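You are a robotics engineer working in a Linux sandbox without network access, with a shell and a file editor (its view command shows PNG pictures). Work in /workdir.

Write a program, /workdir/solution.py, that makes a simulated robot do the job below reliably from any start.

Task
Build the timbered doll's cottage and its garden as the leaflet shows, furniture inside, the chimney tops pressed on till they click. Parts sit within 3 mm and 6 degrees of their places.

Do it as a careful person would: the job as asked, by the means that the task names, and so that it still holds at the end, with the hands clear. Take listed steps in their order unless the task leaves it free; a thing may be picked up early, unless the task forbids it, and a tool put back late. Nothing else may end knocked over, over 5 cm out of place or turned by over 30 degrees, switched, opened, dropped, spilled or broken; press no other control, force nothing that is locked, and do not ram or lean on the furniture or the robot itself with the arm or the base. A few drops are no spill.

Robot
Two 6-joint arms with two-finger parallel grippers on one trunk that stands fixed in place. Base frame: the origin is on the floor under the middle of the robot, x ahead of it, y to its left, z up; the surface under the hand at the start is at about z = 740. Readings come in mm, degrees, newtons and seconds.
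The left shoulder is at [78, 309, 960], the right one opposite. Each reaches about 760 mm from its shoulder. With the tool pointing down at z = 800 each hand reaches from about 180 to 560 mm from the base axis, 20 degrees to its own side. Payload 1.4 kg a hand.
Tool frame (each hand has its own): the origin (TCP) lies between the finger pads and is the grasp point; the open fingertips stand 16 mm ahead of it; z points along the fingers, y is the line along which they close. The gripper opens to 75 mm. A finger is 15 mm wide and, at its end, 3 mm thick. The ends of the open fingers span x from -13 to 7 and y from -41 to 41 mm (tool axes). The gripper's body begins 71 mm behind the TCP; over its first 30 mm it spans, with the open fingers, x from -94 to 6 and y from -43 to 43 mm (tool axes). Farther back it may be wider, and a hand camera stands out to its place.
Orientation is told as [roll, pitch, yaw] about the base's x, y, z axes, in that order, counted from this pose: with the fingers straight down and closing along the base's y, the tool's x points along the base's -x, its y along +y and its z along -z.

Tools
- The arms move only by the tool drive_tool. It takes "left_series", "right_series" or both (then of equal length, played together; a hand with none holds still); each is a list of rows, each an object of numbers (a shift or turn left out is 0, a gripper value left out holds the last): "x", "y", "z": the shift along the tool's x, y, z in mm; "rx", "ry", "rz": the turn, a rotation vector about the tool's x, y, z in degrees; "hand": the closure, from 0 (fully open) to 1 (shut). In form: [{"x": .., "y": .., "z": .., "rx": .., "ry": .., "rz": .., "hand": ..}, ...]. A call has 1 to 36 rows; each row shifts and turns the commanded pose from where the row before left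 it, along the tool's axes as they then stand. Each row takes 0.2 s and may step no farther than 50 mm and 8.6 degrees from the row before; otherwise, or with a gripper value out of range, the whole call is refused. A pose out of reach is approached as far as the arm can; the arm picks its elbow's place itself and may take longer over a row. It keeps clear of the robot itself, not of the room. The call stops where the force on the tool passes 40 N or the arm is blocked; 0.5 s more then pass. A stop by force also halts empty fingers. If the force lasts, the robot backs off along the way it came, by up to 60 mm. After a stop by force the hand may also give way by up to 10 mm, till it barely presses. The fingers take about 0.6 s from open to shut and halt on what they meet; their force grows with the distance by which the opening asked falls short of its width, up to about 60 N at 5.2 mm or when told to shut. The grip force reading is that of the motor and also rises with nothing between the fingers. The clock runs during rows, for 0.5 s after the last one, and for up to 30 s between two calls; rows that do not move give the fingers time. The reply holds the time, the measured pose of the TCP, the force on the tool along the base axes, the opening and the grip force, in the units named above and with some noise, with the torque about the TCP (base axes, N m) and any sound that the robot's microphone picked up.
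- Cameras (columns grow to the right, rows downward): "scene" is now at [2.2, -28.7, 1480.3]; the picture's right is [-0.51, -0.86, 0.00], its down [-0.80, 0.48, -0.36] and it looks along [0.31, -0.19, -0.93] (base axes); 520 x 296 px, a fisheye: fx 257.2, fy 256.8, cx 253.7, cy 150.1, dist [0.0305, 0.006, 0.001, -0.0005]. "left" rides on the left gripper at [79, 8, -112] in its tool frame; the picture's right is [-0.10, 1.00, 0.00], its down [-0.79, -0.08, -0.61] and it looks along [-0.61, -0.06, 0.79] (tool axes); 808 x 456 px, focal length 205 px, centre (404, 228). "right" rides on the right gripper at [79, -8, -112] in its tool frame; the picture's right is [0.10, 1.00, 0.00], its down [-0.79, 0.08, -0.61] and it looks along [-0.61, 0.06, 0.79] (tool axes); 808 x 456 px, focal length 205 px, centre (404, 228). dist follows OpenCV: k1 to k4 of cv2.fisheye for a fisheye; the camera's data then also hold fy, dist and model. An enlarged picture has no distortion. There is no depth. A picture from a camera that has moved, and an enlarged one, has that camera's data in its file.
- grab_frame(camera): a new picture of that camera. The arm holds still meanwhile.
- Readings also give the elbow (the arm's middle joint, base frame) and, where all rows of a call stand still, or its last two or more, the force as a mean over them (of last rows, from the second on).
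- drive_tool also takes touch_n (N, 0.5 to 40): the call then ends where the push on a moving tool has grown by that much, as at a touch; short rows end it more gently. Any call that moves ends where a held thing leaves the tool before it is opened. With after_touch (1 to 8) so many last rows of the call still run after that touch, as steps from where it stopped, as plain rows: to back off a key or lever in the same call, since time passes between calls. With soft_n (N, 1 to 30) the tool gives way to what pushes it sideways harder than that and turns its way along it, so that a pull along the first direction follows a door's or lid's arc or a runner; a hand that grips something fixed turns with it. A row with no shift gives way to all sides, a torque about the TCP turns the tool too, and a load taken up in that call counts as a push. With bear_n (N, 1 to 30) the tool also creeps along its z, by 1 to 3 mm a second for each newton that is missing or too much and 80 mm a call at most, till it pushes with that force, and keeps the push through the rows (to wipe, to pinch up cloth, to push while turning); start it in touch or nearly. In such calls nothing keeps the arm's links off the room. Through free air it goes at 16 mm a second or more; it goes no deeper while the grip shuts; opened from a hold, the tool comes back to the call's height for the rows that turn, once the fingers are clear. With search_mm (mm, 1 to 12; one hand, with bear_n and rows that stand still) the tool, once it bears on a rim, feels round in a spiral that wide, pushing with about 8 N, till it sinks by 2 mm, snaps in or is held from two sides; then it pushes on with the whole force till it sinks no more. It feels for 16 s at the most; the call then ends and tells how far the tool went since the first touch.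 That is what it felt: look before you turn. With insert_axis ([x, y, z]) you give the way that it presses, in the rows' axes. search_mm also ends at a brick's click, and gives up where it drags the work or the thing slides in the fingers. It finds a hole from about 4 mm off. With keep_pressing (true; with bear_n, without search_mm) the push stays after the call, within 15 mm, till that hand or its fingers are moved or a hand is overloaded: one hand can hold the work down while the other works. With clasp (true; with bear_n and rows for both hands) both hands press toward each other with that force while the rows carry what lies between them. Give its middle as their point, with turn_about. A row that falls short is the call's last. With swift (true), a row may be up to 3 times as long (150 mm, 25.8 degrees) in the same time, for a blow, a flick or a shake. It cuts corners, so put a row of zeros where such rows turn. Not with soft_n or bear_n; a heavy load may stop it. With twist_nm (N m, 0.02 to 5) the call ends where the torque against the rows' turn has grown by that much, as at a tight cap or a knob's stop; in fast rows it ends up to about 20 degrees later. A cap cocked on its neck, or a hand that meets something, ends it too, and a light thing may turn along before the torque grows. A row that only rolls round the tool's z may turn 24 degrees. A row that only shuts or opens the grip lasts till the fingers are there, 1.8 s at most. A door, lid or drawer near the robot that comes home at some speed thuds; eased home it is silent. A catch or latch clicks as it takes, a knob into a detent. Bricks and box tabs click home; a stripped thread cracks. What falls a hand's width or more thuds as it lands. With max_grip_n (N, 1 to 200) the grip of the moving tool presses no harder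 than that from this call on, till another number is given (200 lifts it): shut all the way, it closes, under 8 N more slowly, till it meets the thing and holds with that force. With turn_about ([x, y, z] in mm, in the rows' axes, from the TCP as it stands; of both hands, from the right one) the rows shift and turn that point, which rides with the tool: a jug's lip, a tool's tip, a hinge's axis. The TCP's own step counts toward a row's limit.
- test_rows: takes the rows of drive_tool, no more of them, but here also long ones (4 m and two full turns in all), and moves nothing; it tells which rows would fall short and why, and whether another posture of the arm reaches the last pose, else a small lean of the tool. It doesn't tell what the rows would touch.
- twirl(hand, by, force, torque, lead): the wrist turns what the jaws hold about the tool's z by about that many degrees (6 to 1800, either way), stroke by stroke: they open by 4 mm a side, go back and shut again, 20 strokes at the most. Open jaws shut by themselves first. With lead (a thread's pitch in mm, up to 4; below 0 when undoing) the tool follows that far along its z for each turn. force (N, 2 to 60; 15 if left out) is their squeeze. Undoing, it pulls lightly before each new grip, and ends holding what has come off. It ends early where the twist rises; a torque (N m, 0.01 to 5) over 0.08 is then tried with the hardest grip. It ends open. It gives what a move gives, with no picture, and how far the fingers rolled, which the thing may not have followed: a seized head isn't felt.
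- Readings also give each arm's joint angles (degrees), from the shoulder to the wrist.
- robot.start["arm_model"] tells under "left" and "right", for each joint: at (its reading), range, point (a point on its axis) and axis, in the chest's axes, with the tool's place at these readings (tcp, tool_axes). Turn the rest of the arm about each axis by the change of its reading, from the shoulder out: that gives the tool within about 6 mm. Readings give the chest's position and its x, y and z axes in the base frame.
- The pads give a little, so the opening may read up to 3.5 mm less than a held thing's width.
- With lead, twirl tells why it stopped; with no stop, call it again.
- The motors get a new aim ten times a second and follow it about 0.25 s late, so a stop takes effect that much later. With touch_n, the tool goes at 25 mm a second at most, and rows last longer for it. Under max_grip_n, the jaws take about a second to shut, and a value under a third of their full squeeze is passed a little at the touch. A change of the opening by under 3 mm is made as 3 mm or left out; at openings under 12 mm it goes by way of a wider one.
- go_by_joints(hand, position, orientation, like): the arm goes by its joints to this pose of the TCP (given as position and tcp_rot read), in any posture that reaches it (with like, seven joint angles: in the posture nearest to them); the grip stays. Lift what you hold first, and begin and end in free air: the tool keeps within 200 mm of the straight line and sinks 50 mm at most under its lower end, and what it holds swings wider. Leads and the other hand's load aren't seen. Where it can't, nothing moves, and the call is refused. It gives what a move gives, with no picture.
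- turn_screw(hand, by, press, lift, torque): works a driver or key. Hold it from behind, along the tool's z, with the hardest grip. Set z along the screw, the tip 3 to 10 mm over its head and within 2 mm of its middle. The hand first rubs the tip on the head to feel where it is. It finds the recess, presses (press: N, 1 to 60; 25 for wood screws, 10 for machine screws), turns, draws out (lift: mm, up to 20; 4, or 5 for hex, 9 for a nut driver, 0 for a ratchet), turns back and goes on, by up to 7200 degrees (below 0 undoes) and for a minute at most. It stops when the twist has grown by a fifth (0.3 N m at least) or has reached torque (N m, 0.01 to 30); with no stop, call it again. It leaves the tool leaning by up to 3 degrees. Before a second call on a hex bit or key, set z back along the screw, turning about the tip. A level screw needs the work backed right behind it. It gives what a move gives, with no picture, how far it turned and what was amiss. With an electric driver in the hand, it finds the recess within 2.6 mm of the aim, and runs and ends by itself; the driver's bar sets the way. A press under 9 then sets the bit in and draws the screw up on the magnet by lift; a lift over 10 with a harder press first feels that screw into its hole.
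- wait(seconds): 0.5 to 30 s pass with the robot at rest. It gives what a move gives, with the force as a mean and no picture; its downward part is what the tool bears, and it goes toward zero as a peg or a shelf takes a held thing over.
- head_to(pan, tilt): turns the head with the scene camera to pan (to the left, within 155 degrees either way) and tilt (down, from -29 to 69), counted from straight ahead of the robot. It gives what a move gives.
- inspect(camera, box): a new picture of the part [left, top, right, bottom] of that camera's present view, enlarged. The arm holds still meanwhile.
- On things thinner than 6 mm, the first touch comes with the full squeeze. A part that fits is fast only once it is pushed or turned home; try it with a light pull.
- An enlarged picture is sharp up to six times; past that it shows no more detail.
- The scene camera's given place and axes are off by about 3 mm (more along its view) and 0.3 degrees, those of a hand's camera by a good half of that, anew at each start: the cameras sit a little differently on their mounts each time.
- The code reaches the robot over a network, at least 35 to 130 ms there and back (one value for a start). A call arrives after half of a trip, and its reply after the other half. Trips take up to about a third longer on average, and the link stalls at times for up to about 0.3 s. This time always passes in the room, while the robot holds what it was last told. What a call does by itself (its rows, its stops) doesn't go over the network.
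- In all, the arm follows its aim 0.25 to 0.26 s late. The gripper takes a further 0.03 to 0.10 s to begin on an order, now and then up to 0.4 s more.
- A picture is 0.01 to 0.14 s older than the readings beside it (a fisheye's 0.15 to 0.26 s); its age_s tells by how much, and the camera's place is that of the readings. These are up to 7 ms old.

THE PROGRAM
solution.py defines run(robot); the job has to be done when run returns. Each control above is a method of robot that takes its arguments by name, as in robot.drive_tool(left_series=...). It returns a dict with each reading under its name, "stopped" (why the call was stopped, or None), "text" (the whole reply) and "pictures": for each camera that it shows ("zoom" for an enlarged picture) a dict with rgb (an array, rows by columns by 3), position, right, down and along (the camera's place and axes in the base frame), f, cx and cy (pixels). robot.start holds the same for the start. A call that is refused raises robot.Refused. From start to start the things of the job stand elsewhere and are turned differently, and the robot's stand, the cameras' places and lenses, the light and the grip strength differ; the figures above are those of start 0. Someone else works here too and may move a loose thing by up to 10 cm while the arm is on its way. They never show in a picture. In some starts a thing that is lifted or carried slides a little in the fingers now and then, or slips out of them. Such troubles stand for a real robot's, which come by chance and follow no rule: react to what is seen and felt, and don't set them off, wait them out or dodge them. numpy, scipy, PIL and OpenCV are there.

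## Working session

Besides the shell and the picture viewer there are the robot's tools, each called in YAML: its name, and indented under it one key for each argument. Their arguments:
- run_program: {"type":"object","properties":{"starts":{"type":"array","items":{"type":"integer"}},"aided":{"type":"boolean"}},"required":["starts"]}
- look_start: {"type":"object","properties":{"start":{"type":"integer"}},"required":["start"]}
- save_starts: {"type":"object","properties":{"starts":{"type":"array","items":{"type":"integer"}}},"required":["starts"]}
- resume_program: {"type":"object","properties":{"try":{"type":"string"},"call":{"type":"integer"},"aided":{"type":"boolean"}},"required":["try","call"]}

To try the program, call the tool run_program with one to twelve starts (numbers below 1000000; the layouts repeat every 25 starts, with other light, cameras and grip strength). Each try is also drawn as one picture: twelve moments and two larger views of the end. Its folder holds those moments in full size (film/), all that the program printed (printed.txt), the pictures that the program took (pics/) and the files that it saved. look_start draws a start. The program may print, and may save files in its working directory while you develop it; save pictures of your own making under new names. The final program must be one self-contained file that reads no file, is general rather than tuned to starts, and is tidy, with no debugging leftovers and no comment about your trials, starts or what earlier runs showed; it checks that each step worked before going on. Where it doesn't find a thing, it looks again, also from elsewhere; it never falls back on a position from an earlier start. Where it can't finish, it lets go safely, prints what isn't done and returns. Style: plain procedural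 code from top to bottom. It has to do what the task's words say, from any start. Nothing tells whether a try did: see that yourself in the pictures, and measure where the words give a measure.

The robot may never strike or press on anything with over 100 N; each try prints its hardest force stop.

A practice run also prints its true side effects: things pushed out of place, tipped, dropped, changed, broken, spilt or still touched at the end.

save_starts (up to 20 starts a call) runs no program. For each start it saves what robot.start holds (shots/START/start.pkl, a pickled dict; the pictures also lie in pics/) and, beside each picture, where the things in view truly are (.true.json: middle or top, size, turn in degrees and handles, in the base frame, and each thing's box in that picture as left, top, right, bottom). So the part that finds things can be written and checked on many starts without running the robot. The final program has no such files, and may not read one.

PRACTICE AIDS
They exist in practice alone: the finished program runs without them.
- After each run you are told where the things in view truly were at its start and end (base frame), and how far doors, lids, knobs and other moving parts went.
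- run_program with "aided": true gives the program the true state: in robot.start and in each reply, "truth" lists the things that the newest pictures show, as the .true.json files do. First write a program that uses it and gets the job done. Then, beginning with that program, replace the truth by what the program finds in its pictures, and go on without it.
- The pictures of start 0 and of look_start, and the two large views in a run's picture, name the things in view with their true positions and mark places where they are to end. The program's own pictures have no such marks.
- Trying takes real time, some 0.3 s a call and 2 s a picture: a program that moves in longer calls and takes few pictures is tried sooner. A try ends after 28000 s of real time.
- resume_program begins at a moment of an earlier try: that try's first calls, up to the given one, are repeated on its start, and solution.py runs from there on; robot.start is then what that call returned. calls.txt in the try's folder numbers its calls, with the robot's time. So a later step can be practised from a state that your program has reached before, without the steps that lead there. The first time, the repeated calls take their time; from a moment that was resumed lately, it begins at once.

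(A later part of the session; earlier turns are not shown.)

```bash
cd /workdir; cat src/i_work.py src/y_run.py
```

```text
# ---------------------------------------------------------------------------
# Taking, passing and fitting parts
# ---------------------------------------------------------------------------

FIRM, LIGHT = 200, 8  # limits of the grip's force


def corners_of(kind, T, margin=4.0):
    return apply(T, box_corners(kind["shape"]["low"].min(0) - margin, kind["shape"]["high"].max(0) + margin))


def nearest_variant(kind, T, like):
    """The pose that puts a part where T does and is most like the pose like."""
    if not kind["turns"]:
        R = T[:3, :3].T @ like[:3, :3]
        return T @ flat_pose(0, 0, 0, np.degrees(np.arctan2(R[1, 0] - R[0, 1], R[0, 0] + R[1, 1])))
    return min(variants(kind, T), key=lambda variant: gap(variant, like)[1])


def foot_errors(kind, T, goal):
    """How far the corners of a part's underside are beside their places at the most, and how far above them."""
    points = kind["shape"]["points"]
    foot = box_corners(points[points[:, 2] < 3].min(0), points[points[:, 2] < 3].max(0)) * [1, 1, 0] * bool(kind["turns"])
    errors = apply(T, foot) - apply(goal, foot)
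    return np.linalg.norm(errors[:, :2], axis=1).max(), errors[:, 2].max()


def opening_for(job, part, hand, tool, width):
    """How wide the fingers may be opened around a part without meeting anything."""
    around = surroundings(job, hand, [part])
    rooms = {extra: clearance(around, finger_points(tool, width + extra), 3) for extra in (12, 9, 6)}
    return next(width + extra for extra, room in rooms.items() if room > rooms[6] - 0.3)


def holds(job, part):
    return job["arms"][part["hand"]]["width"] > max(part["width"] - 4.5, 0.6)


def note_held(job, part, hand, leg, tool):
    """Notes that a hand has shut on a part, having aimed for the pose tool."""
    slide = twist_between(np.eye(4), inverse(tool) @ tool_of(job["arms"][hand])) * [1, 0, 1, 0, 1, 0]
    job["arms"][hand]["held"] = part
    part.update({"hand": hand, "T": None, "in hand": inverse(leg["G"] @ nudged(np.eye(4), slide)), "width": leg["width"],
                 "pad": leg["pad"], "expected": leg["expected"], "likeness": 0.7})


def note_free(job, part, T):
    part.update({"seen at": part_pose(job, part)[:3, 3], "T": T})
    job["arms"][part["hand"]]["held"], part["hand"] = None, None


def close_on(job, hand, tool, width, newtons=FIRM):
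    """Slides the open fingers over a part to the true pose tool, and shuts them; tells whether they hold it."""
    arm = job["arms"][hand]
    approach(job, hand, backed(tool, BACK_OFF + 6), backed(tool, 20))
    for tolerance in (1.2, 1.5, 1.8, 4):
        error = approach(job, hand, backed(tool, 16), tool)
        DEBUG("   close_on", error[:3], np.degrees(error[3:]))
        if "out of reach" in job["reply"]["text"] and np.linalg.norm(error[:3]) > 3:
            break
        if np.linalg.norm(error[:3]) < tolerance:
            set_opening(job, hand, 0, max_grip_n=newtons)
            DEBUG("   grip", arm["width"], width, job["reply"][hand + "_grasp_force"])
            return max(width - 4.5, 0.6) < arm["width"] < width + (2 if newtons == FIRM else 6)
    return False


def lift(job, hand, rise, **options):
    """Raises the tool straight up, and then further from the shoulder."""
    arm, tool = job["arms"][hand], tool_of(job["arms"][hand])
    aims = aims_through(arm, line(tool, shifted(tool, rise * Z), 7)) if rise else [arm["aim"]]
    q = solve_joints(arm, aims[-1])[0]
    drive(job, hand, aims + eased(arm, q, q - [0, 3.5, 0, 0, 0, 0], 30), still=0, **options)


def withdraw(job, hand, opening):
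    """Opens the fingers and draws them back."""
    tool = tool_of(job["arms"][hand])
    set_opening(job, hand, opening)
    glide(job, hand, line(tool, shifted(backed(tool, BACK_OFF), 3 * Z), 7))


def take(job, part, leg):
    """Picks a part up, unless a last look shows that it does not lie as was thought."""
    hand, kind, thought = leg["hand"], KINDS[part["kind"]], part["T"]
    opening = opening_for(job, part, hand, leg["tool"], leg["width"] + abs(leg["lean"]) / 3)
    part["tried"].append((hand, leg["tool"]))
    arrive(job, hand, backed(leg["tool"], BACK_OFF), opening)
    take_stock(job, hand, corners_of(kind, thought, 90))
    if part["T"] is not thought:
        return
    view, bodies = look(job, hand, corners_of(kind, thought, 8)), scenery(job, [part])
    T, _, found = fit_part(kind, [view], bodies, thought, spread((2.5, 2.5, 0.6), (1.5, 1.5, 4)), (16, 10, 6, 3))
    DEBUG("   last look %.2f" % found, twist_between(thought, T)[:3], np.degrees(twist_between(thought, T)[3:]))
    DEBUG_view(view, bodies, dict(part, T=T), "take")
    part["T"] = T if is_there(kind, T, [view], bodies, found) else None
    if part["T"] is None:
        take_stock(job, hand, corners_of(kind, thought, 120))
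        return
    if gap(T, thought)[0] > 5 or gap(T, thought)[1] > 8:
        return
    # Leaning pads would wrench a part that stands in a slot, so they hold it lightly till it is out.
    tool = T @ inverse(thought) @ leg["tool"]
    if not close_on(job, hand, tool, leg["width"], LIGHT if leg["lean"] else FIRM):
        withdraw(job, hand, opening)
        return
    note_held(job, part, hand, leg, tool)
    lift(job, hand, rise_at(part, T))
    if leg["lean"]:
        set_opening(job, hand, 0, max_grip_n=FIRM)
        DEBUG("   tightened", job["arms"][hand]["width"], job["reply"][hand + "_grasp_force"])


def find_in_hand(job, part, views, bodies):
    """Where a part that has slid or turned between the pads may be now."""
    kind, tool, dice = KINDS[part["kind"]], tool_of(job["arms"][part["hand"]]), job["dice"]
    views = [weigh(view, bodies, 4) for view in views]

    def vary(trials, step):
        slide = dice.normal(0, step, (len(trials), 3))
        return jostled(kind, trials, np.c_[4 * slide[:, :2] @ tool[:3, [0, 2]].T, 0.2 * slide[:, 2:] * tool[:3, 1]])

    seeds = vary(np.tile(part_pose(job, part), (1500, 1, 1)), 2.5)
    return climb(seeds, lambda trials: support_for(kind, trials, views)[0], vary)[0][0]


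def measure_held(job, part, hands, points=np.zeros((0, 3))):
    """Finds how a held part sits in the hand, from views that also take in points; returns the views."""
    kind, T = KINDS[part["kind"]], part_pose(job, part)
    if not holds(job, part):
        raise Mishap(f"the {part['kind']} has slipped out")
    views, bodies = [look(job, hand, np.r_[corners_of(kind, T), points]) for hand in hands], scenery(job, [part])
    seen, cov, found = fit_part(kind, views, bodies, T, spread(2, 2), (14, 8, 5, 3, 2))
    if found < 0.8 * part["likeness"] or not is_there(kind, seen, views, bodies, found):
        wider = [look(job, hand, np.r_[corners_of(kind, T, 25), points]) for hand in hands]
        guess = fit_part(kind, wider, bodies, find_in_hand(job, part, wider, bodies), spread(2, 3), (14, 8, 5, 3))[0]
        again = fit_part(kind, views, bodies, guess, spread(2, 2), (8, 5, 3, 2))
        DEBUG("   searched in hand %.2f -> %.2f" % (found, again[2]), gap(seen, again[0]))
        seen, cov, found = again if again[2] > found + 0.03 else (seen, cov, found)
    DEBUG("   held %.2f" % found, ["%.2f" % v["found"] for v in views], twist_between(T, seen)[:3], np.degrees(twist_between(T, seen)[3:]), "sd", np.sqrt(np.diag(cov))[:3])
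    DEBUG_view(views, bodies, dict(part, T=seen), "held")
    if found < 0.25:
        raise Mishap(f"the {part['kind']} cannot be made out in the hand")
    part.update({"in hand": inverse(tool_of(job["arms"][part["hand"]])) @ seen, "likeness": found})
    return views


def let_go(job, part):
    hand = part["hand"]
    relax(job, hand)
    opening = opening_for(job, part, hand, tool_of(job["arms"][hand]), part["width"])
    note_free(job, part, part_pose(job, part))
    withdraw(job, hand, opening)


def stand_up(job, part, lean, hands):
    """Loosens the grip on a panel that leans in the mouths of its grooves, and nudges it upright so that it slides down."""
    hand, kind, T = part["hand"], KINDS[part["kind"]], part_pose(job, part)
    tool, pad, goal = tool_of(job["arms"][hand]), apply(T, part["pad"]), nearest_variant(kind, part["goal"], T)
    wrist, slack = apply(tool, WRIST), 4 + 10 * np.tan(np.radians(abs(lean) + 8))
    axis = np.cross(pad - wrist, -unit(T[:3, 2] * [1, 1, 0]))
    relax(job, hand)
    note_free(job, part, T)
    set_opening(job, hand, part["width"] + 2 * slack)
    last = tool
    for further in (-1, 2, 5, 8):
        angle = np.degrees((part["pad"][2] * np.sin(np.radians(abs(lean))) + slack + further) / np.linalg.norm(axis))
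        nudge = turned(tool, turn(axis, angle), wrist)
        glide(job, hand, line(last, nudge, 1.5), still=4)
        views, last = [look(job, watcher, corners_of(kind, goal, 8)) for watcher in hands], nudge
        seen, _, found = fit_part(kind, views, scenery(job, [part]), goal, spread(1, 1), (5, 3, 2))
        DEBUG("   nudged", further, "found %.2f" % found, gap(seen, goal))
        if found > 0.55 and gap(seen, goal)[0] < 2:
            break
    withdraw(job, hand, part["width"] + 2 * slack + 3)


def set_down(job, part, leg):
    """Puts a held part on the mat, to be taken anew."""
    hand = part["hand"]
    arm = job["arms"][hand]
    arrive(job, hand, shifted(leg["tool"], 18 * Z))
    measure_held(job, part, [hand])
    tool = leg["T"] @ inverse(part["in hand"])
    if gap(tool, leg["tool"])[0] > 6 or gap(tool, leg["tool"])[1] > 8:
        return
    approach(job, hand, shifted(tool, 24 * Z), shifted(tool, 6 * Z))
    drive(job, hand, [aim_for(arm, T) for T in line(shifted(tool, 6 * Z), tool, 3)] + [aim_for(arm, tool, -2 * Z)])
    let_go(job, part)
    part["T"] = leg["T"]
    lift(job, hand, 0)


def hand_over(job, part, leg):
    """Passes a held part to the other hand."""
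    giver, taker = part["hand"], other_hand(part["hand"])
    thought, width = part["in hand"], part["width"]
    park(job, taker)
    travel(job, giver, joints_for(job["arms"][giver], leg["T"] @ inverse(thought)))
    grip = leg["turn"] @ leg["G"]
    travel(job, taker, joints_for(job["arms"][taker], backed(part_pose(job, part) @ grip, STAND_OFF)), leg["width"] + 12)
    approach(job, taker, backed(part_pose(job, part) @ grip, STAND_OFF - 3), backed(part_pose(job, part) @ grip, 45), 0.9)
    measure_held(job, part, [taker, giver])
    if gap(thought, part["in hand"])[0] > 4 or gap(thought, part["in hand"])[1] > 6:
        return
    tool = part_pose(job, part) @ grip
    if not close_on(job, taker, tool, leg["width"]):
        withdraw(job, taker, leg["width"] + 12)
        return
    job["arms"][giver]["held"] = None
    note_held(job, part, taker, leg, tool)
    withdraw(job, giver, width + 12)
    glide(job, giver, line(tool_of(job["arms"][giver]), backed(tool_of(job["arms"][giver]), 30), 15), still=0)
    park(job, giver)


def call_watcher(job, hand, points):
    """Brings the other hand's camera to see points from another side than a hand's own; returns the hands that see."""
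    helper = other_hand(hand)
    own = unit(((tool_of(job["arms"][hand]) @ job["arms"][hand]["mount"])[:3, 3] - points.mean(0)) * [1, 1, 0])
    return [hand] + [helper] * go_to_view(job, helper, points, lambda sides: 4 * (sides @ own) ** 2 + 2.5 * sides[:, 2] ** 2)


def measure_bearer(job, part, views):
    bearer = bearer_of(job, part)
    if bearer:
        T, _, found = fit_part(KINDS[bearer["kind"]], views, scenery(job, [bearer]), bearer["T"], spread(0.8, 0.5), (8, 5, 3, 2))
        DEBUG("   bearer %.2f" % found, twist_between(bearer["goal"], T)[:3], np.degrees(twist_between(bearer["goal"], T)[3:]))
        bearer["T"] = T if found > 0.4 else bearer["T"]


def fit_in(job, part, leg):
    """Lowers a held part into its place, guided by the cameras, and lets it go."""
    hand, kind, depth = part["hand"], KINDS[part["kind"]], part["depth"]
    arm, lean = job["arms"][hand], turn(np.cross(leg["tool"][:3, 1], Z), leg["lean"])

    def place(sunk):
        goal = nearest_variant(kind, goal_of(job, part), leg["T"])
        return pose(goal[:3, 3] + (depth - sunk) * Z, lean @ goal[:3, :3])

    def tool(sunk):
        return place(sunk) @ inverse(part["in hand"])

    def measure():
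        measure_bearer(job, part, measure_held(job, part, hands, mouth))

    def errors(sunk):
        return foot_errors(kind, part_pose(job, part), place(sunk))

    def lower(start, end, newtons):
        aims = [aim_for(arm, T) for T in line(tool(start), tool(end), 4)]
        drive(job, hand, aims + [aim_for(arm, tool(end), -Z * newtons * share) for share in (0.5, 1)])
        DEBUG("   lowered to", end, "errors %.2f %.2f" % errors(end), arm["force"])

    planned, mouth = tool(0), corners_of(kind, place(0), 6) * [1, 1, 0] + (place(0)[2, 3] + 2) * Z
    part["tried"].append((hand, planned))
    arrive(job, hand, tool(-12))
    hands = call_watcher(job, hand, np.r_[mouth, corners_of(kind, place(-4), 0)])
    measure()
    if gap(planned, tool(0))[0] > 6 or gap(planned, tool(0))[1] > 7:
        return
    first, loose = min(leg["sunk"], 8), leg["lean"] or part["kind"] == "pot"
    for attempt in range(12):
        for rehearsal in range(6):
            approach(job, hand, tool(-4 - RUN_UP), tool(-4))
            DEBUG("   hover %.2f %.2f" % errors(-4))
            if errors(-4)[0] < 0.5 + 0.1 * rehearsal and abs(errors(-4)[1]) < 3:
                break
        measure()
        DEBUG("   aligned %.2f %.2f" % errors(-4))
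        if errors(-4)[0] < 0.9 + 0.05 * attempt:
            lower(-4, first, 1 if leg["lean"] else 3)
            measure()
            DEBUG("   entered %.2f %.2f" % errors(first))
            if errors(first)[1] < (first - 2.5 if loose else 1.3 + 0.25 * (first - 3)):
                break
    else:
        lift(job, hand, 15)
        raise Mishap(f"the {part['kind']} does not go in")
    if leg["sunk"] > first:
        lower(first, leg["sunk"], 3)
    if leg["lean"]:
        stand_up(job, part, leg["lean"], hands)
    else:
        let_go(job, part)
    check_placed(job, part, hands)
    lift(job, hand, 0)


def check_placed(job, part, hands):
    """Measures how a part that was let go sits, and marks it done if that is well."""
    kind, bodies, left_at = KINDS[part["kind"]], scenery(job, [part]), part["T"]
    part["T"] = goal = nearest_variant(kind, goal_of(job, part), left_at)
    views = [look(job, hand, np.r_[corners_of(kind, goal, 8), corners_of(kind, left_at, 8)]) for hand in hands]
    T, _, found = fit_part(kind, views, bodies, goal, spread(2, 2), (14, 8, 5, 3, 2))
    if found < 0.6:
        fits = [fit_part(kind, views, bodies, guess, spread(2, 2), (14, 8, 5, 3, 2)) for guess in line(goal, left_at, 6)]
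        T, _, found = max(fits + [(T, None, found + 0.05)], key=lambda result: result[2])
    off, angle = gap(T, nearest_variant(kind, goal, T))
    DEBUG("   placed %.2f off %.2f angle %.2f" % (found, off, angle), T[:3, 3] - part["goal"][:3, 3])
    DEBUG_view(views, bodies, dict(part, T=T), "placed")
    part["T"] = T if is_there(kind, T, views, bodies, found) else None
    # The chimney and its pots will share the roof's error.
    limit = min(1.3 + 0.15 * len(part["tried"]), 2.2) if part["kind"] == "roof" else 2
    part["done"] = part["T"] is not None and off < limit and angle < 3.5 and (part["clicked"] or part["kind"] != "pot")


def needs_pressing(job, part):
    """Whether a pot stands on its peg and has yet to click."""
    if part["kind"] != "pot" or part["hand"] or part["T"] is None:
        return False
    beside, above = foot_errors(KINDS["pot"], part["T"], goal_of(job, part))
    return beside < 2.5 and above < 6 and part["T"][2, 2] > 0.97


def pressing_pose(job, part, top):
    """The hand, and the pose of its shut fingertips, that can best press straight down on a point."""
    angles = np.stack(np.meshgrid(np.arange(0, 360, 20), np.arange(178, 135, -7), np.arange(0, 360, 20)), -1).reshape(-1, 3)
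    tools = np.tile(np.eye(4), (len(angles), 1, 1))
    tools[:, :3, :3] = Rotation.from_euler("ZYZ", angles, degrees=True).as_matrix()
    weights = np.exp(-(tools[:, 2, :3] @ FINGERTIPS.T) / 0.4)
    tools[:, :3, 3] = top - np.einsum("ijk,ik->ij", tools[:, :3, :3], weights @ FINGERTIPS / weights.sum(1, keepdims=True))
    room, options = room_costs(tools, np.zeros(len(tools)), widened(ground_of(job, [part]))), []
    for hand, arm in job["arms"].items():
        cost = room + reach_costs(arm, tools, 25) + bad_luck(part, hand, tools)
        for k in np.argsort(cost)[:min(60, np.isfinite(cost).sum())]:
            give = gap(aim_for(arm, tools[k]), aim_for(arm, tools[k], -20 * Z))[0]
            options.append((cost[k] + give / 25, hand, k))
    return next(((hand, tools[k]) for _, hand, k in sorted(options) if arm_fits(job, part, hand, tools[k], 0)), (None, None))


def press_home(job, part):
    """Presses a pot down with shut fingertips, harder and harder, till it clicks."""
    kind, height = KINDS[part["kind"]], KINDS[part["kind"]]["shape"]["high"][:, 2].max()
    thought = apply(part["T"], height * Z)
    hand, tool = pressing_pose(job, part, thought)
    if hand is None:
        raise Mishap("no way to press on the pot")
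    arm, clicks = job["arms"][hand], job["clicks"]
    part["tried"].append((hand, tool))
    arrive(job, hand, shifted(tool, 14 * Z), 0)
    hands = call_watcher(job, hand, corners_of(kind, part["T"], 12))
    views = [look(job, watcher, corners_of(kind, part["T"], 20)) for watcher in hands]
    T, _, found = fit_part(kind, views, scenery(job, [part]), part["T"], spread(1.5, 1), (14, 8, 5, 3, 2))
    part["T"] = T if found > 0.4 else part["T"]
    tool = shifted(tool, apply(part["T"], height * Z) - thought)
    for tolerance in (0.8, 1.0, 1.2, 1.5):
        error = approach(job, hand, shifted(tool, (5 + RUN_UP) * Z), shifted(tool, 5 * Z))
        DEBUG("   over the pot %.2f" % found, error[:3], "tilt %.0f" % angle_between(tool[:3, 2], -Z))
        if np.linalg.norm(error[:2]) < tolerance:
            break
    try:
        glide(job, hand, line(shifted(tool, 5 * Z), tool, 3), still=0)
        for newtons in range(8, 36, 3):
            drive(job, hand, [aim_for(arm, tool, -Z * share) for share in (newtons - 2, newtons)], still=1)
            DEBUG("   pressed", newtons, twist_between(tool, tool_of(arm))[:3], arm["force"], job["clicks"])
            if job["clicks"] > clicks:
                break
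        drive(job, hand, [aim_for(arm, tool, -Z * share) for share in range(newtons - 3, 0, -4)], still=0)
    except Mishap as mishap:
        print(f"pressing the pot: {mishap}")
    part["clicked"] = part["clicked"] or job["clicks"] > clicks
    drive(job, hand, [aim_for(arm, T, heading=-1) for T in line(tool, shifted(tool, 24 * Z), 8)])
    check_placed(job, part, hands)


# ---------------------------------------------------------------------------
# The job
# ---------------------------------------------------------------------------

def new_job(robot):
    job = {"robot": robot, "arms": {hand: make_arm(robot.start, hand) for hand in HANDS}, "parts": [], "clicks": 0,
           "dice": np.random.default_rng(0), "eye": np.eye(4), "kit": pose((520, 0, 749))}
    holders = list(HOLDERS)
    for name, goal, depth in STEPS:
        holder = next((holder for holder in holders if holder[0] == name), None)
        job["parts"].append({"kind": name, "goal": goal, "depth": depth, "hand": None, "done": False, "seen at": np.zeros(3),
                             "tried": [], "clicked": False, "T": flat_pose(*holders.pop(holders.index(holder))[1:3]) if holder else None})
    for arm, side in zip(job["arms"].values(), (1, -1)):
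        arm["kit"] = inverse(job["kit"])
        arm["park"] = solve_joints(arm, pose((200, 420 * side, 980), turn(Z, 30 * side) @ DOWN))[0]
    return job


def get_bearings(job):
    """Finds the kit, learns the arms' errors and finds the loose parts."""
    for hand, arm in job["arms"].items():
        drive(job, hand, eased(arm, arm["q"], arm["park"], 70))
    find_kit(job)
    for hand in HANDS:
        calibrate_mount(job, hand)
        calibrate_arm(job, hand)
        park(job, hand)
    DEBUG_save(job, "calibrated")


def recover(job):
    """After a mishap: notes what has slipped from the fingers and frees the hands."""
    for hand, arm in job["arms"].items():
        if arm["held"] and not holds(job, arm["held"]):
            note_free(job, arm["held"], None)
        if arm_clearance(arm, surroundings(job, hand), arm["q"], arm["width"], 10, load_of(arm)) < 5:
            lift(job, hand, 15)


def attempt(job, step, *arguments):
    """Does a step and returns its result; after a mishap it frees the hands and returns None."""
    try:
        return step(job, *arguments)
    except (Mishap, job["robot"].Refused) as mishap:
        print(f"{step.__name__}: {mishap}")
    if step is not recover:
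        attempt(job, recover)
    return None


def advance(job, part):
    """Does the next thing for a part; returns False if there is nothing that can be done."""
    if part["T"] is None and not part["hand"]:
        return survey(job, [part], part["seen at"])
    if part["kind"] == "pot" and not part["end seen"]:
        look_at_end(job, part)
    elif needs_pressing(job, part):
        press_home(job, part)
    else:
        leg = next_leg(job, part)
        DEBUG_leg(job, part, leg)
        if leg is None:
            return False
        {"take": take, "table": set_down, "hand": hand_over, "goal": fit_in}[leg["to"]](job, part, leg)
    return True


def put_away(job, part):
    """Puts a held part down wherever there is room for it; returns False if there is none."""
    kind, arm, ground = KINDS[part["kind"]], job["arms"][part["hand"]], ground_of(job)
    grounds = widened(ground)
    for place in resting_places(job, kind, ground, rests_of(kind)):
        leg = some_of(stances(arm, held_grip(part), variants(kind, place), 40, grounds), 0)
        if np.isfinite(leg["cost"]) and arm_fits(job, part, part["hand"], leg["tool"], part["width"]):
            set_down(job, part, leg)
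            return True
    return False


def build_in(job, part):
    """Gets one part into its place; tells whether that worked. Where it is stuck, it puts the part down and looks anew."""
    dead_ends = 0
    for _ in range(24):
        if attempt(job, advance, part) is False:
            dead_ends += 1
            if part["hand"]:
                attempt(job, put_away, part)
            elif dead_ends > 1:
                part["T"] = None
        if part["done"] or dead_ends > 3:
            break
    for _ in range(3):
        if part["hand"]:
            attempt(job, put_away, part)
    return part["done"]


def build(job):
    attempt(job, survey, missing_parts(job), (0, 500))
    DEBUG_save(job, "surveyed")
    for part in job["parts"]:
        if not part["done"] and not build_in(job, part) and part["kind"] not in ("pot", "barrel", "tree", "fence"):
            break
        DEBUG_save(job, part["kind"])
    for hand in HANDS:
        attempt(job, park, hand)
    left = [part["kind"] for part in job["parts"] if not part["done"]]
    print("Not done: " + ", ".join(left) if left else "The cottage and its garden are built.")


def run(robot):
    job = new_job(robot)
    get_bearings(job)
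    build(job)
```

```bash
cd /workdir; cat src/f_move.py src/d_arm.py src/e_plan.py
```

```text
# ---------------------------------------------------------------------------
# Moving
# ---------------------------------------------------------------------------

STIFFNESS = np.array([80, 80, 80, 20, 10, 10.0])  # of the joints, in newton metres per radian
SHOULDER_FRICTION = np.array([0, 0.7, 0, 0, 0, 0])  # degrees by which that joint trails its command
FULL_OPENING = 75.0
RUN_UP = 18.0  # the way that the joints need to settle into a steady descent


class Mishap(Exception):
    """A step did not go as planned and has to be thought over."""


def note_reply(job, reply):
    for hand, arm in job["arms"].items():
        note_joints(arm, read_joints(arm, reply))
        arm["width"], arm["force"] = reply[hand + "_gripper_width"], np.array(reply[hand + "_force"])
    job["reply"] = reply
    job["clicks"] += any(sound in reply["text"].lower() for sound in ("click", "snap"))


def is_astray(arm, mm, degrees):
    distance, angle = gap(arm["aim"], chain(arm, arm["q"])[0])
    return distance > mm or angle > degrees


def drive(job, hand, aims, still=1, opening=None, **options):
    """Takes the commanded pose through the aims, which are poses as the robot reckons them."""
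    arm = job["arms"][hand]
    rows = rows_through(arm["aim"], aims) + [{"x": 0.0} for _ in range(still)]
    if opening is not None:
        rows[0]["hand"] = float(np.clip(1 - opening / FULL_OPENING, 0, 1))
    arm["aim"] = aims[-1] if aims else arm["aim"]
    for first in range(0, len(rows), 36):
        note_reply(job, job["robot"].drive_tool(**{hand + "_series": rows[first:first + 36]}, **options))
        DEBUG_call(job, hand, len(rows))
        if job["reply"]["stopped"]:
            arm["aim"], arm["bias"] = chain(arm, arm["q"])[0], np.zeros(6)
            raise Mishap(f"the {hand} arm was stopped: {job['reply']['stopped']}")
        if "out of reach" in job["reply"]["text"] and (first + 36 < len(rows) or is_astray(arm, 9, 3)):
            arm["aim"], arm["bias"] = chain(arm, arm["q"])[0], np.zeros(6)
            raise Mishap(f"the {hand} arm fell short of its aim")


def set_opening(job, hand, opening, **options):
    drive(job, hand, [], opening=opening, **options)


def eased(arm, a, b, pace):
    """Aims from the angles a to b that start and end gently, at most pace millimetres apart."""
    count = int(1.5 * max(np.linalg.norm((b - a) * LEVERS) / pace, np.abs(b - a).max() / 8)) + 1
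    return [chain(arm, a + (b - a) * (3 - 2 * s) * s * s)[0] for s in np.arange(1, count + 1) / count]


def travel(job, hand, goal, opening=None):
    """Takes the arm to the angles goal through free air."""
    arm = job["arms"][hand]
    if np.abs(goal - arm["q"]).max() < 2 and opening is None:
        return
    path = plan_path(job, hand, goal)
    if path is None:
        raise Mishap(f"no clear way for the {hand} arm")
    path = [solve_joints(arm, arm["aim"])[0]] + path
    drive(job, hand, [T for a, b in zip(path, path[1:]) for T in eased(arm, a, b, 45 if arm["held"] else 70)], opening=opening)
    # The commanded pose is never told, and drifts from what the rows add up to: the readings draw it back.
    arm["aim"] = nudged(arm["aim"], 0.25 * twist_between(arm["aim"], chain(arm, arm["q"])[0]))
    arm["bias"] = np.zeros(6)


def park(job, hand):
    travel(job, hand, job["arms"][hand]["park"])


def make_room(job, hand, tool):
    """Parks the other arm, unless it is well out of the way of a hand that goes to tool."""
    arm, around = job["arms"][hand], obstacles(arm_bodies(job["arms"][other_hand(hand)]))
    goal = joints_for(arm, tool)
    passed = [goal - [0, 12, 0, 0, 0, 0]] + [goal + share * (arm["q"] - goal) for share in (0, 0.2, 0.4, 0.6)]
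    if any(arm_clearance(arm, around, q, FULL_OPENING, 50, load_of(arm)) < 40 for q in passed):
        park(job, other_hand(hand))


def aim_for(arm, tool, force=(0, 0, 0), heading=1):
    """The aim that holds the tool at a true pose and pushes with force, given how the arm has lately trailed.

    The heading is 1 if the shoulder sinks on the way there and -1 if it rises.
    """
    aim = nudged(chain(arm, joints_for(arm, tool) + heading * SHOULDER_FRICTION)[0], arm["bias"])
    if not np.any(force):
        return aim
    q = solve_joints(arm, aim)[0]
    _, P, A = chain(arm, q)
    torque = np.cross(A, aim[:3, 3] - P) @ force / 1000
    return chain(arm, q + np.degrees(torque / STIFFNESS))[0]


def aims_through(arm, tools):
    shoulder = np.r_[arm["q"][1], [joints_for(arm, T)[1] for T in tools]]
    headings = np.clip(np.diff(shoulder) / 0.15, -1, 1)
    return [aim_for(arm, T, heading=heading) for T, heading in zip(tools, headings)]


def glide(job, hand, tools, **options):
    """Moves the tool through true poses."""
    drive(job, hand, aims_through(job["arms"][hand], tools), **options)


def line(a, b, step):
    """Poses from a to b, about step millimetres apart."""
    twist = twist_between(a, b)
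    count = int(np.linalg.norm(twist[:3]) / step + np.degrees(np.linalg.norm(twist[3:])) / 6) + 1
    return [nudged(a, twist * (k + 1) / count) for k in range(count)]


def approach(job, hand, start, tool, gain=0.6):
    """Goes to start and on to tool at an even pace; learns from how far it ends from there, and returns that twist."""
    arm = job["arms"][hand]
    glide(job, hand, line(tool_of(arm), start, 10) + line(start, tool, 4.6))
    error = twist_between(tool_of(arm), tool)
    arm["bias"] = np.clip(arm["bias"] + gain * np.clip(error, -6, 6), *np.outer((-1, 1), [20] * 3 + [0.1] * 3))
    return error


def arrive(job, hand, tool, opening=None):
    """Takes the hand through free air to a true pose, coming down on it from above."""
    make_room(job, hand, tool)
    travel(job, hand, joints_for(job["arms"][hand], tool) - [0, 3, 0, 0, 0, 0], opening)
    approach(job, hand, shifted(tool, RUN_UP * Z), tool, 0.9)


def relax(job, hand):
    """Takes the strain off an arm by commanding the pose that it is in."""
    arm = job["arms"][hand]
    drive(job, hand, [chain(arm, arm["q"])[0]], still=0)


# ---------------------------------------------------------------------------
# Arms: kinematics, and learning how the true hand differs from its readings
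# ---------------------------------------------------------------------------

HANDS = ("left", "right")
JOINTS = [0, 1, 3, 4, 5, 6]
STRAIGHT_ELBOW = 38.0  # nearer to straight, the arm no longer follows its commands well
# Unknowns of an arm: shift and tilt of its foot, and per joint its offset, sag and backlash,
# and the shift and turn of its camera on the mount.
FOOT, OFFSET, SAG, BACKLASH, MOUNT = (slice(k, k + 6) for k in range(0, 30, 6))
ARM_DOUBT = np.r_[[12.0] * 3, [0.012] * 3, [2.0] * 6, 0.01, 0.15, 0.15, 0.5, 0.5, 0.01,
                  0.12, 0.04, 0.04, 0.04, 0.1, 0.1, [1.7] * 3, [0.003] * 3]
MODEL_NOISE = spread(0.3, 0.07)


def read_pose(reply, hand):
    R = Rotation.from_euler("xyz", reply[hand + "_tcp_rot"], degrees=True).as_matrix()
    return pose(reply[hand + "_position"], R @ DOWN)


def make_arm(start, hand):
    model = start["arm_model"][hand]
    chest = np.array([0.0, 0.0, np.round(start["chest position"][2])])
    u, _, vt = np.linalg.svd(np.array(model["tool_axes"]).T)
    arm = {"hand": hand, "at": np.array(model["at"])[JOINTS], "range": np.array(model["range"])[JOINTS],
           "points": np.array(model["point"])[JOINTS] + chest, "axes": unit(np.array(model["axis"])[JOINTS]),
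           "tool": pose(model["tcp"] + chest, u @ vt)}
    arm.update(q=arm["at"].copy(), aim=arm["tool"], lean=np.zeros(6), kit=np.eye(4), held=None,
               width=start[hand + "_gripper_width"], errors=np.zeros(30), doubt=np.diag(ARM_DOUBT ** 2),
               mount=inverse(arm["tool"]) @ camera_pose(start["pictures"][hand]), bias=np.zeros(6), looked=np.zeros(6),
               lens=dict(make_view(start["pictures"][hand], None), image=None))
    square = np.array([0, 0, 90, 90, 90, 0.0])
    arm["tool"], arm["points"], arm["axes"] = chain(arm, square)
    arm["at"] = square
    return arm


def chain(arm, q):
    """The tool's pose and the joints' points and axes at the angles q, as the robot reckons them."""
    R, t = np.eye(3), np.zeros(3)
    points, axes = np.zeros((6, 3)), np.zeros((6, 3))
    for i, angle in enumerate(np.radians(q - arm["at"])):
        points[i], axes[i] = R @ arm["points"][i] + t, R @ arm["axes"][i]
        R = R @ rodrigues(arm["axes"][i] * angle)
        t = points[i] - R @ arm["points"][i]
    return pose(t, R) @ arm["tool"], points, axes


def jacobian(point, points, axes):
    """The twist at a point per degree of each joint."""
    return np.radians(np.vstack([np.cross(axes, point - points).T, axes.T]))


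def solve_joints(arm, T):
    """Joint angles for reckoned tool poses, elbow up, and how far the poses lie out of reach."""
    P, A = arm["points"], arm["axes"]
    whole = T @ inverse(arm["tool"])
    R = whole[..., :3, :3]
    wrist = R @ [P[5, 0], P[5, 1], P[4, 2]] + whole[..., :3, 3] - P[0]
    azimuth = np.arctan2(wrist[..., 1], wrist[..., 0])
    c, s = np.cos(azimuth)[..., None], np.sin(azimuth)[..., None]
    radial, across = c * R[..., 0, :] + s * R[..., 1, :], c * R[..., 1, :] - s * R[..., 0, :]
    pitch, swing = np.arctan2(radial[..., 2], R[..., 2, 2]), -np.arcsin(np.clip(across[..., 2], -1, 1))
    roll = np.arctan2(across[..., 0], across[..., 1])
    drop = P[3, 2] - P[4, 2]
    out = np.hypot(wrist[..., 0], wrist[..., 1]) + P[0, 0] + drop * np.sin(pitch) - P[1, 0]
    up = wrist[..., 2] + P[0, 2] + drop * np.cos(pitch) - P[1, 2]
    upper, fore = np.linalg.norm(P[2] - P[1]), np.linalg.norm(P[3] - P[2])
    span = np.hypot(out, up)
    bend = np.arccos(np.clip((span ** 2 - upper ** 2 - fore ** 2) / (2 * upper * fore), -1, 1))
    shoulder = np.arctan2(out, up) - np.arctan2(fore * np.sin(bend), upper + fore * np.cos(bend))
    elbow = bend - np.arctan2(P[3, 0] - P[2, 0], P[3, 2] - P[2, 2])
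    change = [azimuth * A[0, 2], shoulder, elbow, pitch - shoulder - elbow, swing * A[4, 0], roll * A[5, 2]]
    return arm["at"] + np.degrees(np.stack(change, -1)), span - upper - fore


def foot_of(arm, errors):
    return arm["kit"] @ turned(pose(errors[FOOT][:3]), rodrigues(errors[FOOT][3:]), arm["points"][0])


def true_chain(arm, q, lean, errors=None):
    """The tool's true pose in the kit's frame, with the joints' points, axes and loads."""
    errors = arm["errors"] if errors is None else errors
    T, P, A = chain(arm, q)
    weights = ((1, 12, P[1:3].mean(0)), (2, 10, P[2:4].mean(0)), (3, 6, P[4]), (5, 8, P[5] + 40 * T[:3, 2]))
    load = sum(newtons / 1000 * (np.cross(centre - P, -Z) * A).sum(1) * (np.arange(6) <= link)
               for link, newtons, centre in weights)
    T, P, A = chain(arm, q + errors[OFFSET] + errors[SAG] * load - errors[BACKLASH] * lean)
    foot = foot_of(arm, errors)
    return foot @ T, apply(foot, P), A @ foot[:3, :3].T, load


def mount_of(arm, errors=None):
    return nudged(arm["mount"], (arm["errors"] if errors is None else errors)[MOUNT])


def camera_model(arm, q, errors):
    """The hand camera's true pose, and its derivative by the arm's unknowns."""
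    T, P, A, load = true_chain(arm, q, arm["lean"], errors)
    camera = T @ mount_of(arm, errors)
    J = jacobian(camera[:3, 3], P, A)
    K, R, O = arm["kit"][:3, :3], T[:3, :3], np.zeros((3, 3))
    foot = np.block([[K, np.cross(K.T, camera[:3, 3] - P[0]).T], [O, K]])
    return camera, np.hstack([foot, J, J * load, -J * arm["lean"], np.block([[R, O], [O, R]])])


def learn_arm(arm, camera, cov, trusted):
    """A Kalman step: the camera was seen to be there. A surprise from a trusted view shakes the belief in the foot."""
    q, errors = arm["q"], arm["errors"]
    expected, H = camera_model(arm, q, errors)
    miss = twist_between(expected, camera)
    if trusted and miss @ np.linalg.solve(H @ arm["doubt"] @ H.T + cov, miss) > 25:
        arm["doubt"][:3, :3] += np.outer(miss[:3], miss[:3])
    for _ in range(3):
        expected, H = camera_model(arm, q, errors)
        gain = arm["doubt"] @ H.T @ np.linalg.inv(H @ arm["doubt"] @ H.T + cov)
        errors = arm["errors"] + gain @ (twist_between(expected, camera) + H @ (errors - arm["errors"]))
    arm["errors"], arm["doubt"] = errors, arm["doubt"] - gain @ H @ arm["doubt"]


def rough_joints(arm, goals):
    """The readings at which the tool is near true poses, and a cost that is infinite out of reach."""
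    q, beyond = solve_joints(arm, inverse(foot_of(arm, arm["errors"])) @ goals)
    q = q - arm["errors"][OFFSET]
    room = np.minimum(q - arm["range"][:, 0], arm["range"][:, 1] - q)
    room[..., 2] = np.minimum(room[..., 2], q[..., 2] - STRAIGHT_ELBOW)
    room[..., 4] -= 4
    cost = (np.clip(1 - (room - 6) / 16, 0, None) ** 2).sum(-1)
    return q, np.where((room.min(-1) > 6) & (beyond < 0), cost, np.inf)


def joints_for(arm, goal):
    """The readings at which the tool truly is at goal."""
    q = rough_joints(arm, goal)[0]
    return q - arm["errors"][SAG] * true_chain(arm, q, np.zeros(6))[3]


def tool_of(arm):
    return true_chain(arm, arm["q"], arm["lean"])[0]


def note_joints(arm, q):
    arm["lean"] = np.clip(arm["lean"] + np.where(np.abs(q - arm["q"]) > 0.04, q - arm["q"], 0) / 0.15, -1, 1)
    arm["q"] = q


def read_joints(arm, reply):
    """The joint angles that best agree with all readings of a reply."""
    q = np.array(reply[arm["hand"] + "_joint angles"])[JOINTS]
    T, P, A = chain(arm, q)
    weight = np.r_[[1 / 0.12] * 3, [1 / 0.0012] * 3]
    J = np.vstack([jacobian(T[:3, 3], P, A) * weight[:, None], np.eye(6) / 0.05])
    miss = np.r_[twist_between(T, read_pose(reply, arm["hand"])) * weight, np.zeros(6)]
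    return q + np.linalg.lstsq(J, miss, rcond=None)[0]


def rows_through(start, poses):
    """Rows of drive_tool that take the commanded pose from start through the poses."""
    rows = []
    for goal in poses:
        distance, angle = gap(start, goal)
        count = int(max(distance / 48, angle / 8.4)) + 1
        twist = twist_between(start, goal) / count
        for _ in range(count):
            local = np.r_[twist[:3] @ start[:3, :3], np.degrees(twist[3:] @ start[:3, :3])]
            rows.append(dict(zip(("x", "y", "z", "rx", "ry", "rz"), local.tolist())))
            start = nudged(start, twist)
    return rows


# ---------------------------------------------------------------------------
# Planning: clearances, paths and grips
# ---------------------------------------------------------------------------

TRAVEL_ROOM = 14.0  # what a travelling arm keeps clear, as it trails its command
LEVERS = np.radians([700, 700, 480, 300, 230, 170.0])  # millimetres per degree of each joint, at the most


def other_hand(hand):
    return HANDS[1 - HANDS.index(hand)]


def link_poses(T, points, axes):
    ends = [points[1], points[2], points[3], apply(T, WRIST)]
    along = [unit(b - a) for a, b in zip(ends, ends[1:])]
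    return [pose(a, np.column_stack([np.cross(axes[2], z), axes[2], z])) for a, z in zip(ends, along)]


def finger_poses(T, width):
    return [T @ pose((0, side * max(width, 0) / 2, 0)) for side in (-1, 1)]


def arm_bodies(arm, q=None):
    T, P, A, _ = true_chain(arm, arm["q"] if q is None else q, arm["lean"])
    return ([(PALM_MASK, T)] + list(zip(FINGER_MASKS, finger_poses(T, arm["width"])))
            + list(zip(LINK_MASKS, link_poses(T, P, A))))


def part_pose(job, part):
    return tool_of(job["arms"][part["hand"]]) @ part["in hand"] if part["hand"] else part["T"]


def goal_of(job, part):
    """Where a part belongs, given how the part that takes it has come to sit."""
    if part["kind"] not in BEARERS:
        return part["goal"]
    bearer = bearer_of(job, part)
    nominal = min(variants(KINDS[bearer["kind"]], bearer["goal"]), key=lambda T: gap(T, bearer["T"])[1])
    return bearer["T"] @ inverse(nominal) @ part["goal"]


def bearer_of(job, part):
    return next((other for other in job["parts"] if other["kind"] == BEARERS.get(part["kind"])), None)


def part_bodies(job, without=()):
    """The parts that are known to be somewhere; those that are built in come first."""
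    return [(KINDS[part["kind"]]["shape"], part_pose(job, part)) for part in sorted(job["parts"], key=lambda part: not part["done"])
            if (part["hand"] or part["T"] is not None) and not any(part is other for other in without)]


def obstacles(bodies):
    """The planes and bounding boxes of all solids of bodies, in the kit's frame."""
    planes, low, high = [], [], []
    for form, T in bodies:
        planes.append(form["planes"] @ inverse(T))
        middle, half = apply(T, (form["low"] + form["high"]) / 2), (form["high"] - form["low"]) / 2 @ np.abs(T[:3, :3].T)
        low.append(middle - half)
        high.append(middle + half)
    return np.concatenate(planes), np.concatenate(low), np.concatenate(high)


def surroundings(job, hand, without=(), other_arm=True):
    """What an arm and its load have to keep clear of."""
    arm = job["arms"][hand]
    return obstacles(FIXED + [(ROOM, np.eye(4)), (TRUNK, arm["kit"])] + part_bodies(job, [arm["held"], *without])
                     + arm_bodies(job["arms"][other_hand(hand)]) * other_arm)


def clearance(around, points, limit):
    """The least distance from points to the obstacles, up to limit; negative inside of them."""
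    planes, low, high = around
    near = np.flatnonzero((low < points.max(0) + limit).all(1) & (high > points.min(0) - limit).all(1))
    apart = 0.0
    for k in range(3):
        apart = apart + np.maximum(np.maximum(low[near, k] - points[:, k, None], points[:, k, None] - high[near, k]), 0) ** 2
    i, j = np.nonzero(apart < limit ** 2)
    if not len(i):
        return limit
    distance = (np.einsum("ijk,ik->ij", planes[near[j], :, :3], points[i]) + planes[near[j], :, 3]).max(1)
    return min(limit, np.where(apart[i, j] > 0, np.maximum(distance, np.sqrt(apart[i, j])), distance).min())


def finger_points(T, width, finger=FINGER_SKIN):
    points = finger + [0, width / 2, 0]
    return apply(T, np.r_[points, points * [1, -1, 1]])


def arm_clearance(arm, around, q, width, limit, load=None):
    """How clear the arm is at the angles q; its palm and links are given some room of their own."""
    T, P, A, _ = true_chain(arm, q, np.zeros(6))
    least = clearance(around, finger_points(T, width), limit)
    if load is not None:
        least = clearance(around, apply(T, load), max(least, 0.1)) if least > 0 else least
    for points in [apply(T, PALM_SKIN)] + [apply(L, link) for L, link in zip(link_poses(T, P, A), LINK_SKINS)]:
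        if least > 0:
            least = min(least, clearance(around, points, least + 5) - 5)
    return least


def load_of(arm):
    part = arm["held"]
    return apply(part["in hand"], KINDS[part["kind"]]["skin"]) if part else None


def way_is_clear(room_at, a, b):
    """Walks from the angles a to b in steps that the clearance found allows."""
    length, done = np.linalg.norm((b - a) * LEVERS) + 1e-6, 0.0
    while done < 1:
        room = room_at(a + (b - a) * done)
        if room < 0:
            return False
        done += (room + 7) / length
    return True


def plan_path(job, hand, goal):
    """Joint angles to pass on the way to goal, or None."""
    arm, around = job["arms"][hand], surroundings(job, hand)
    start, load = arm["q"], load_of(arm)
    ends = [min(TRAVEL_ROOM, arm_clearance(arm, around, q, arm["width"], TRAVEL_ROOM, load) - 1) for q in (start, goal)]

    def room_at(q):
        needed = min(end + 0.25 * np.linalg.norm((q - at) * LEVERS) for end, at in zip(ends, (start, goal)))
        return arm_clearance(arm, around, q, arm["width"], 36, load) - min(needed, TRAVEL_ROOM)

    if ends[1] < 0:
        return None
    if way_is_clear(room_at, start, goal):
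        return [goal]
    low, high = arm["range"][:, 0] + 8, arm["range"][:, 1] - 8
    low[2], low[4], high[4] = STRAIGHT_ELBOW + 8, 20, 160
    trees = [[(start, [])], [(goal, [])]]
    for attempt in range(400):
        mine, theirs = trees[attempt % 2], trees[1 - attempt % 2]
        q, trail = mine[job["dice"].integers(len(mine))]
        lift = np.array([0, -1.0, 0.3, 0.7, 0, 0]) * job["dice"].uniform(4, 30)
        new = np.clip(q + lift + job["dice"].normal(0, min(2 + attempt / 4, 22), 6), low, high)
        if room_at(new) < 0 or not way_is_clear(room_at, q, new):
            continue
        mine.append((new, trail + [q]))
        for there, rest in sorted(theirs, key=lambda node: np.linalg.norm((node[0] - new) * LEVERS))[:2]:
            if way_is_clear(room_at, new, there):
                path = trail + [q, new, there] + rest[::-1]
                return (path[::-1] if attempt % 2 else path)[1:]
    return None
```

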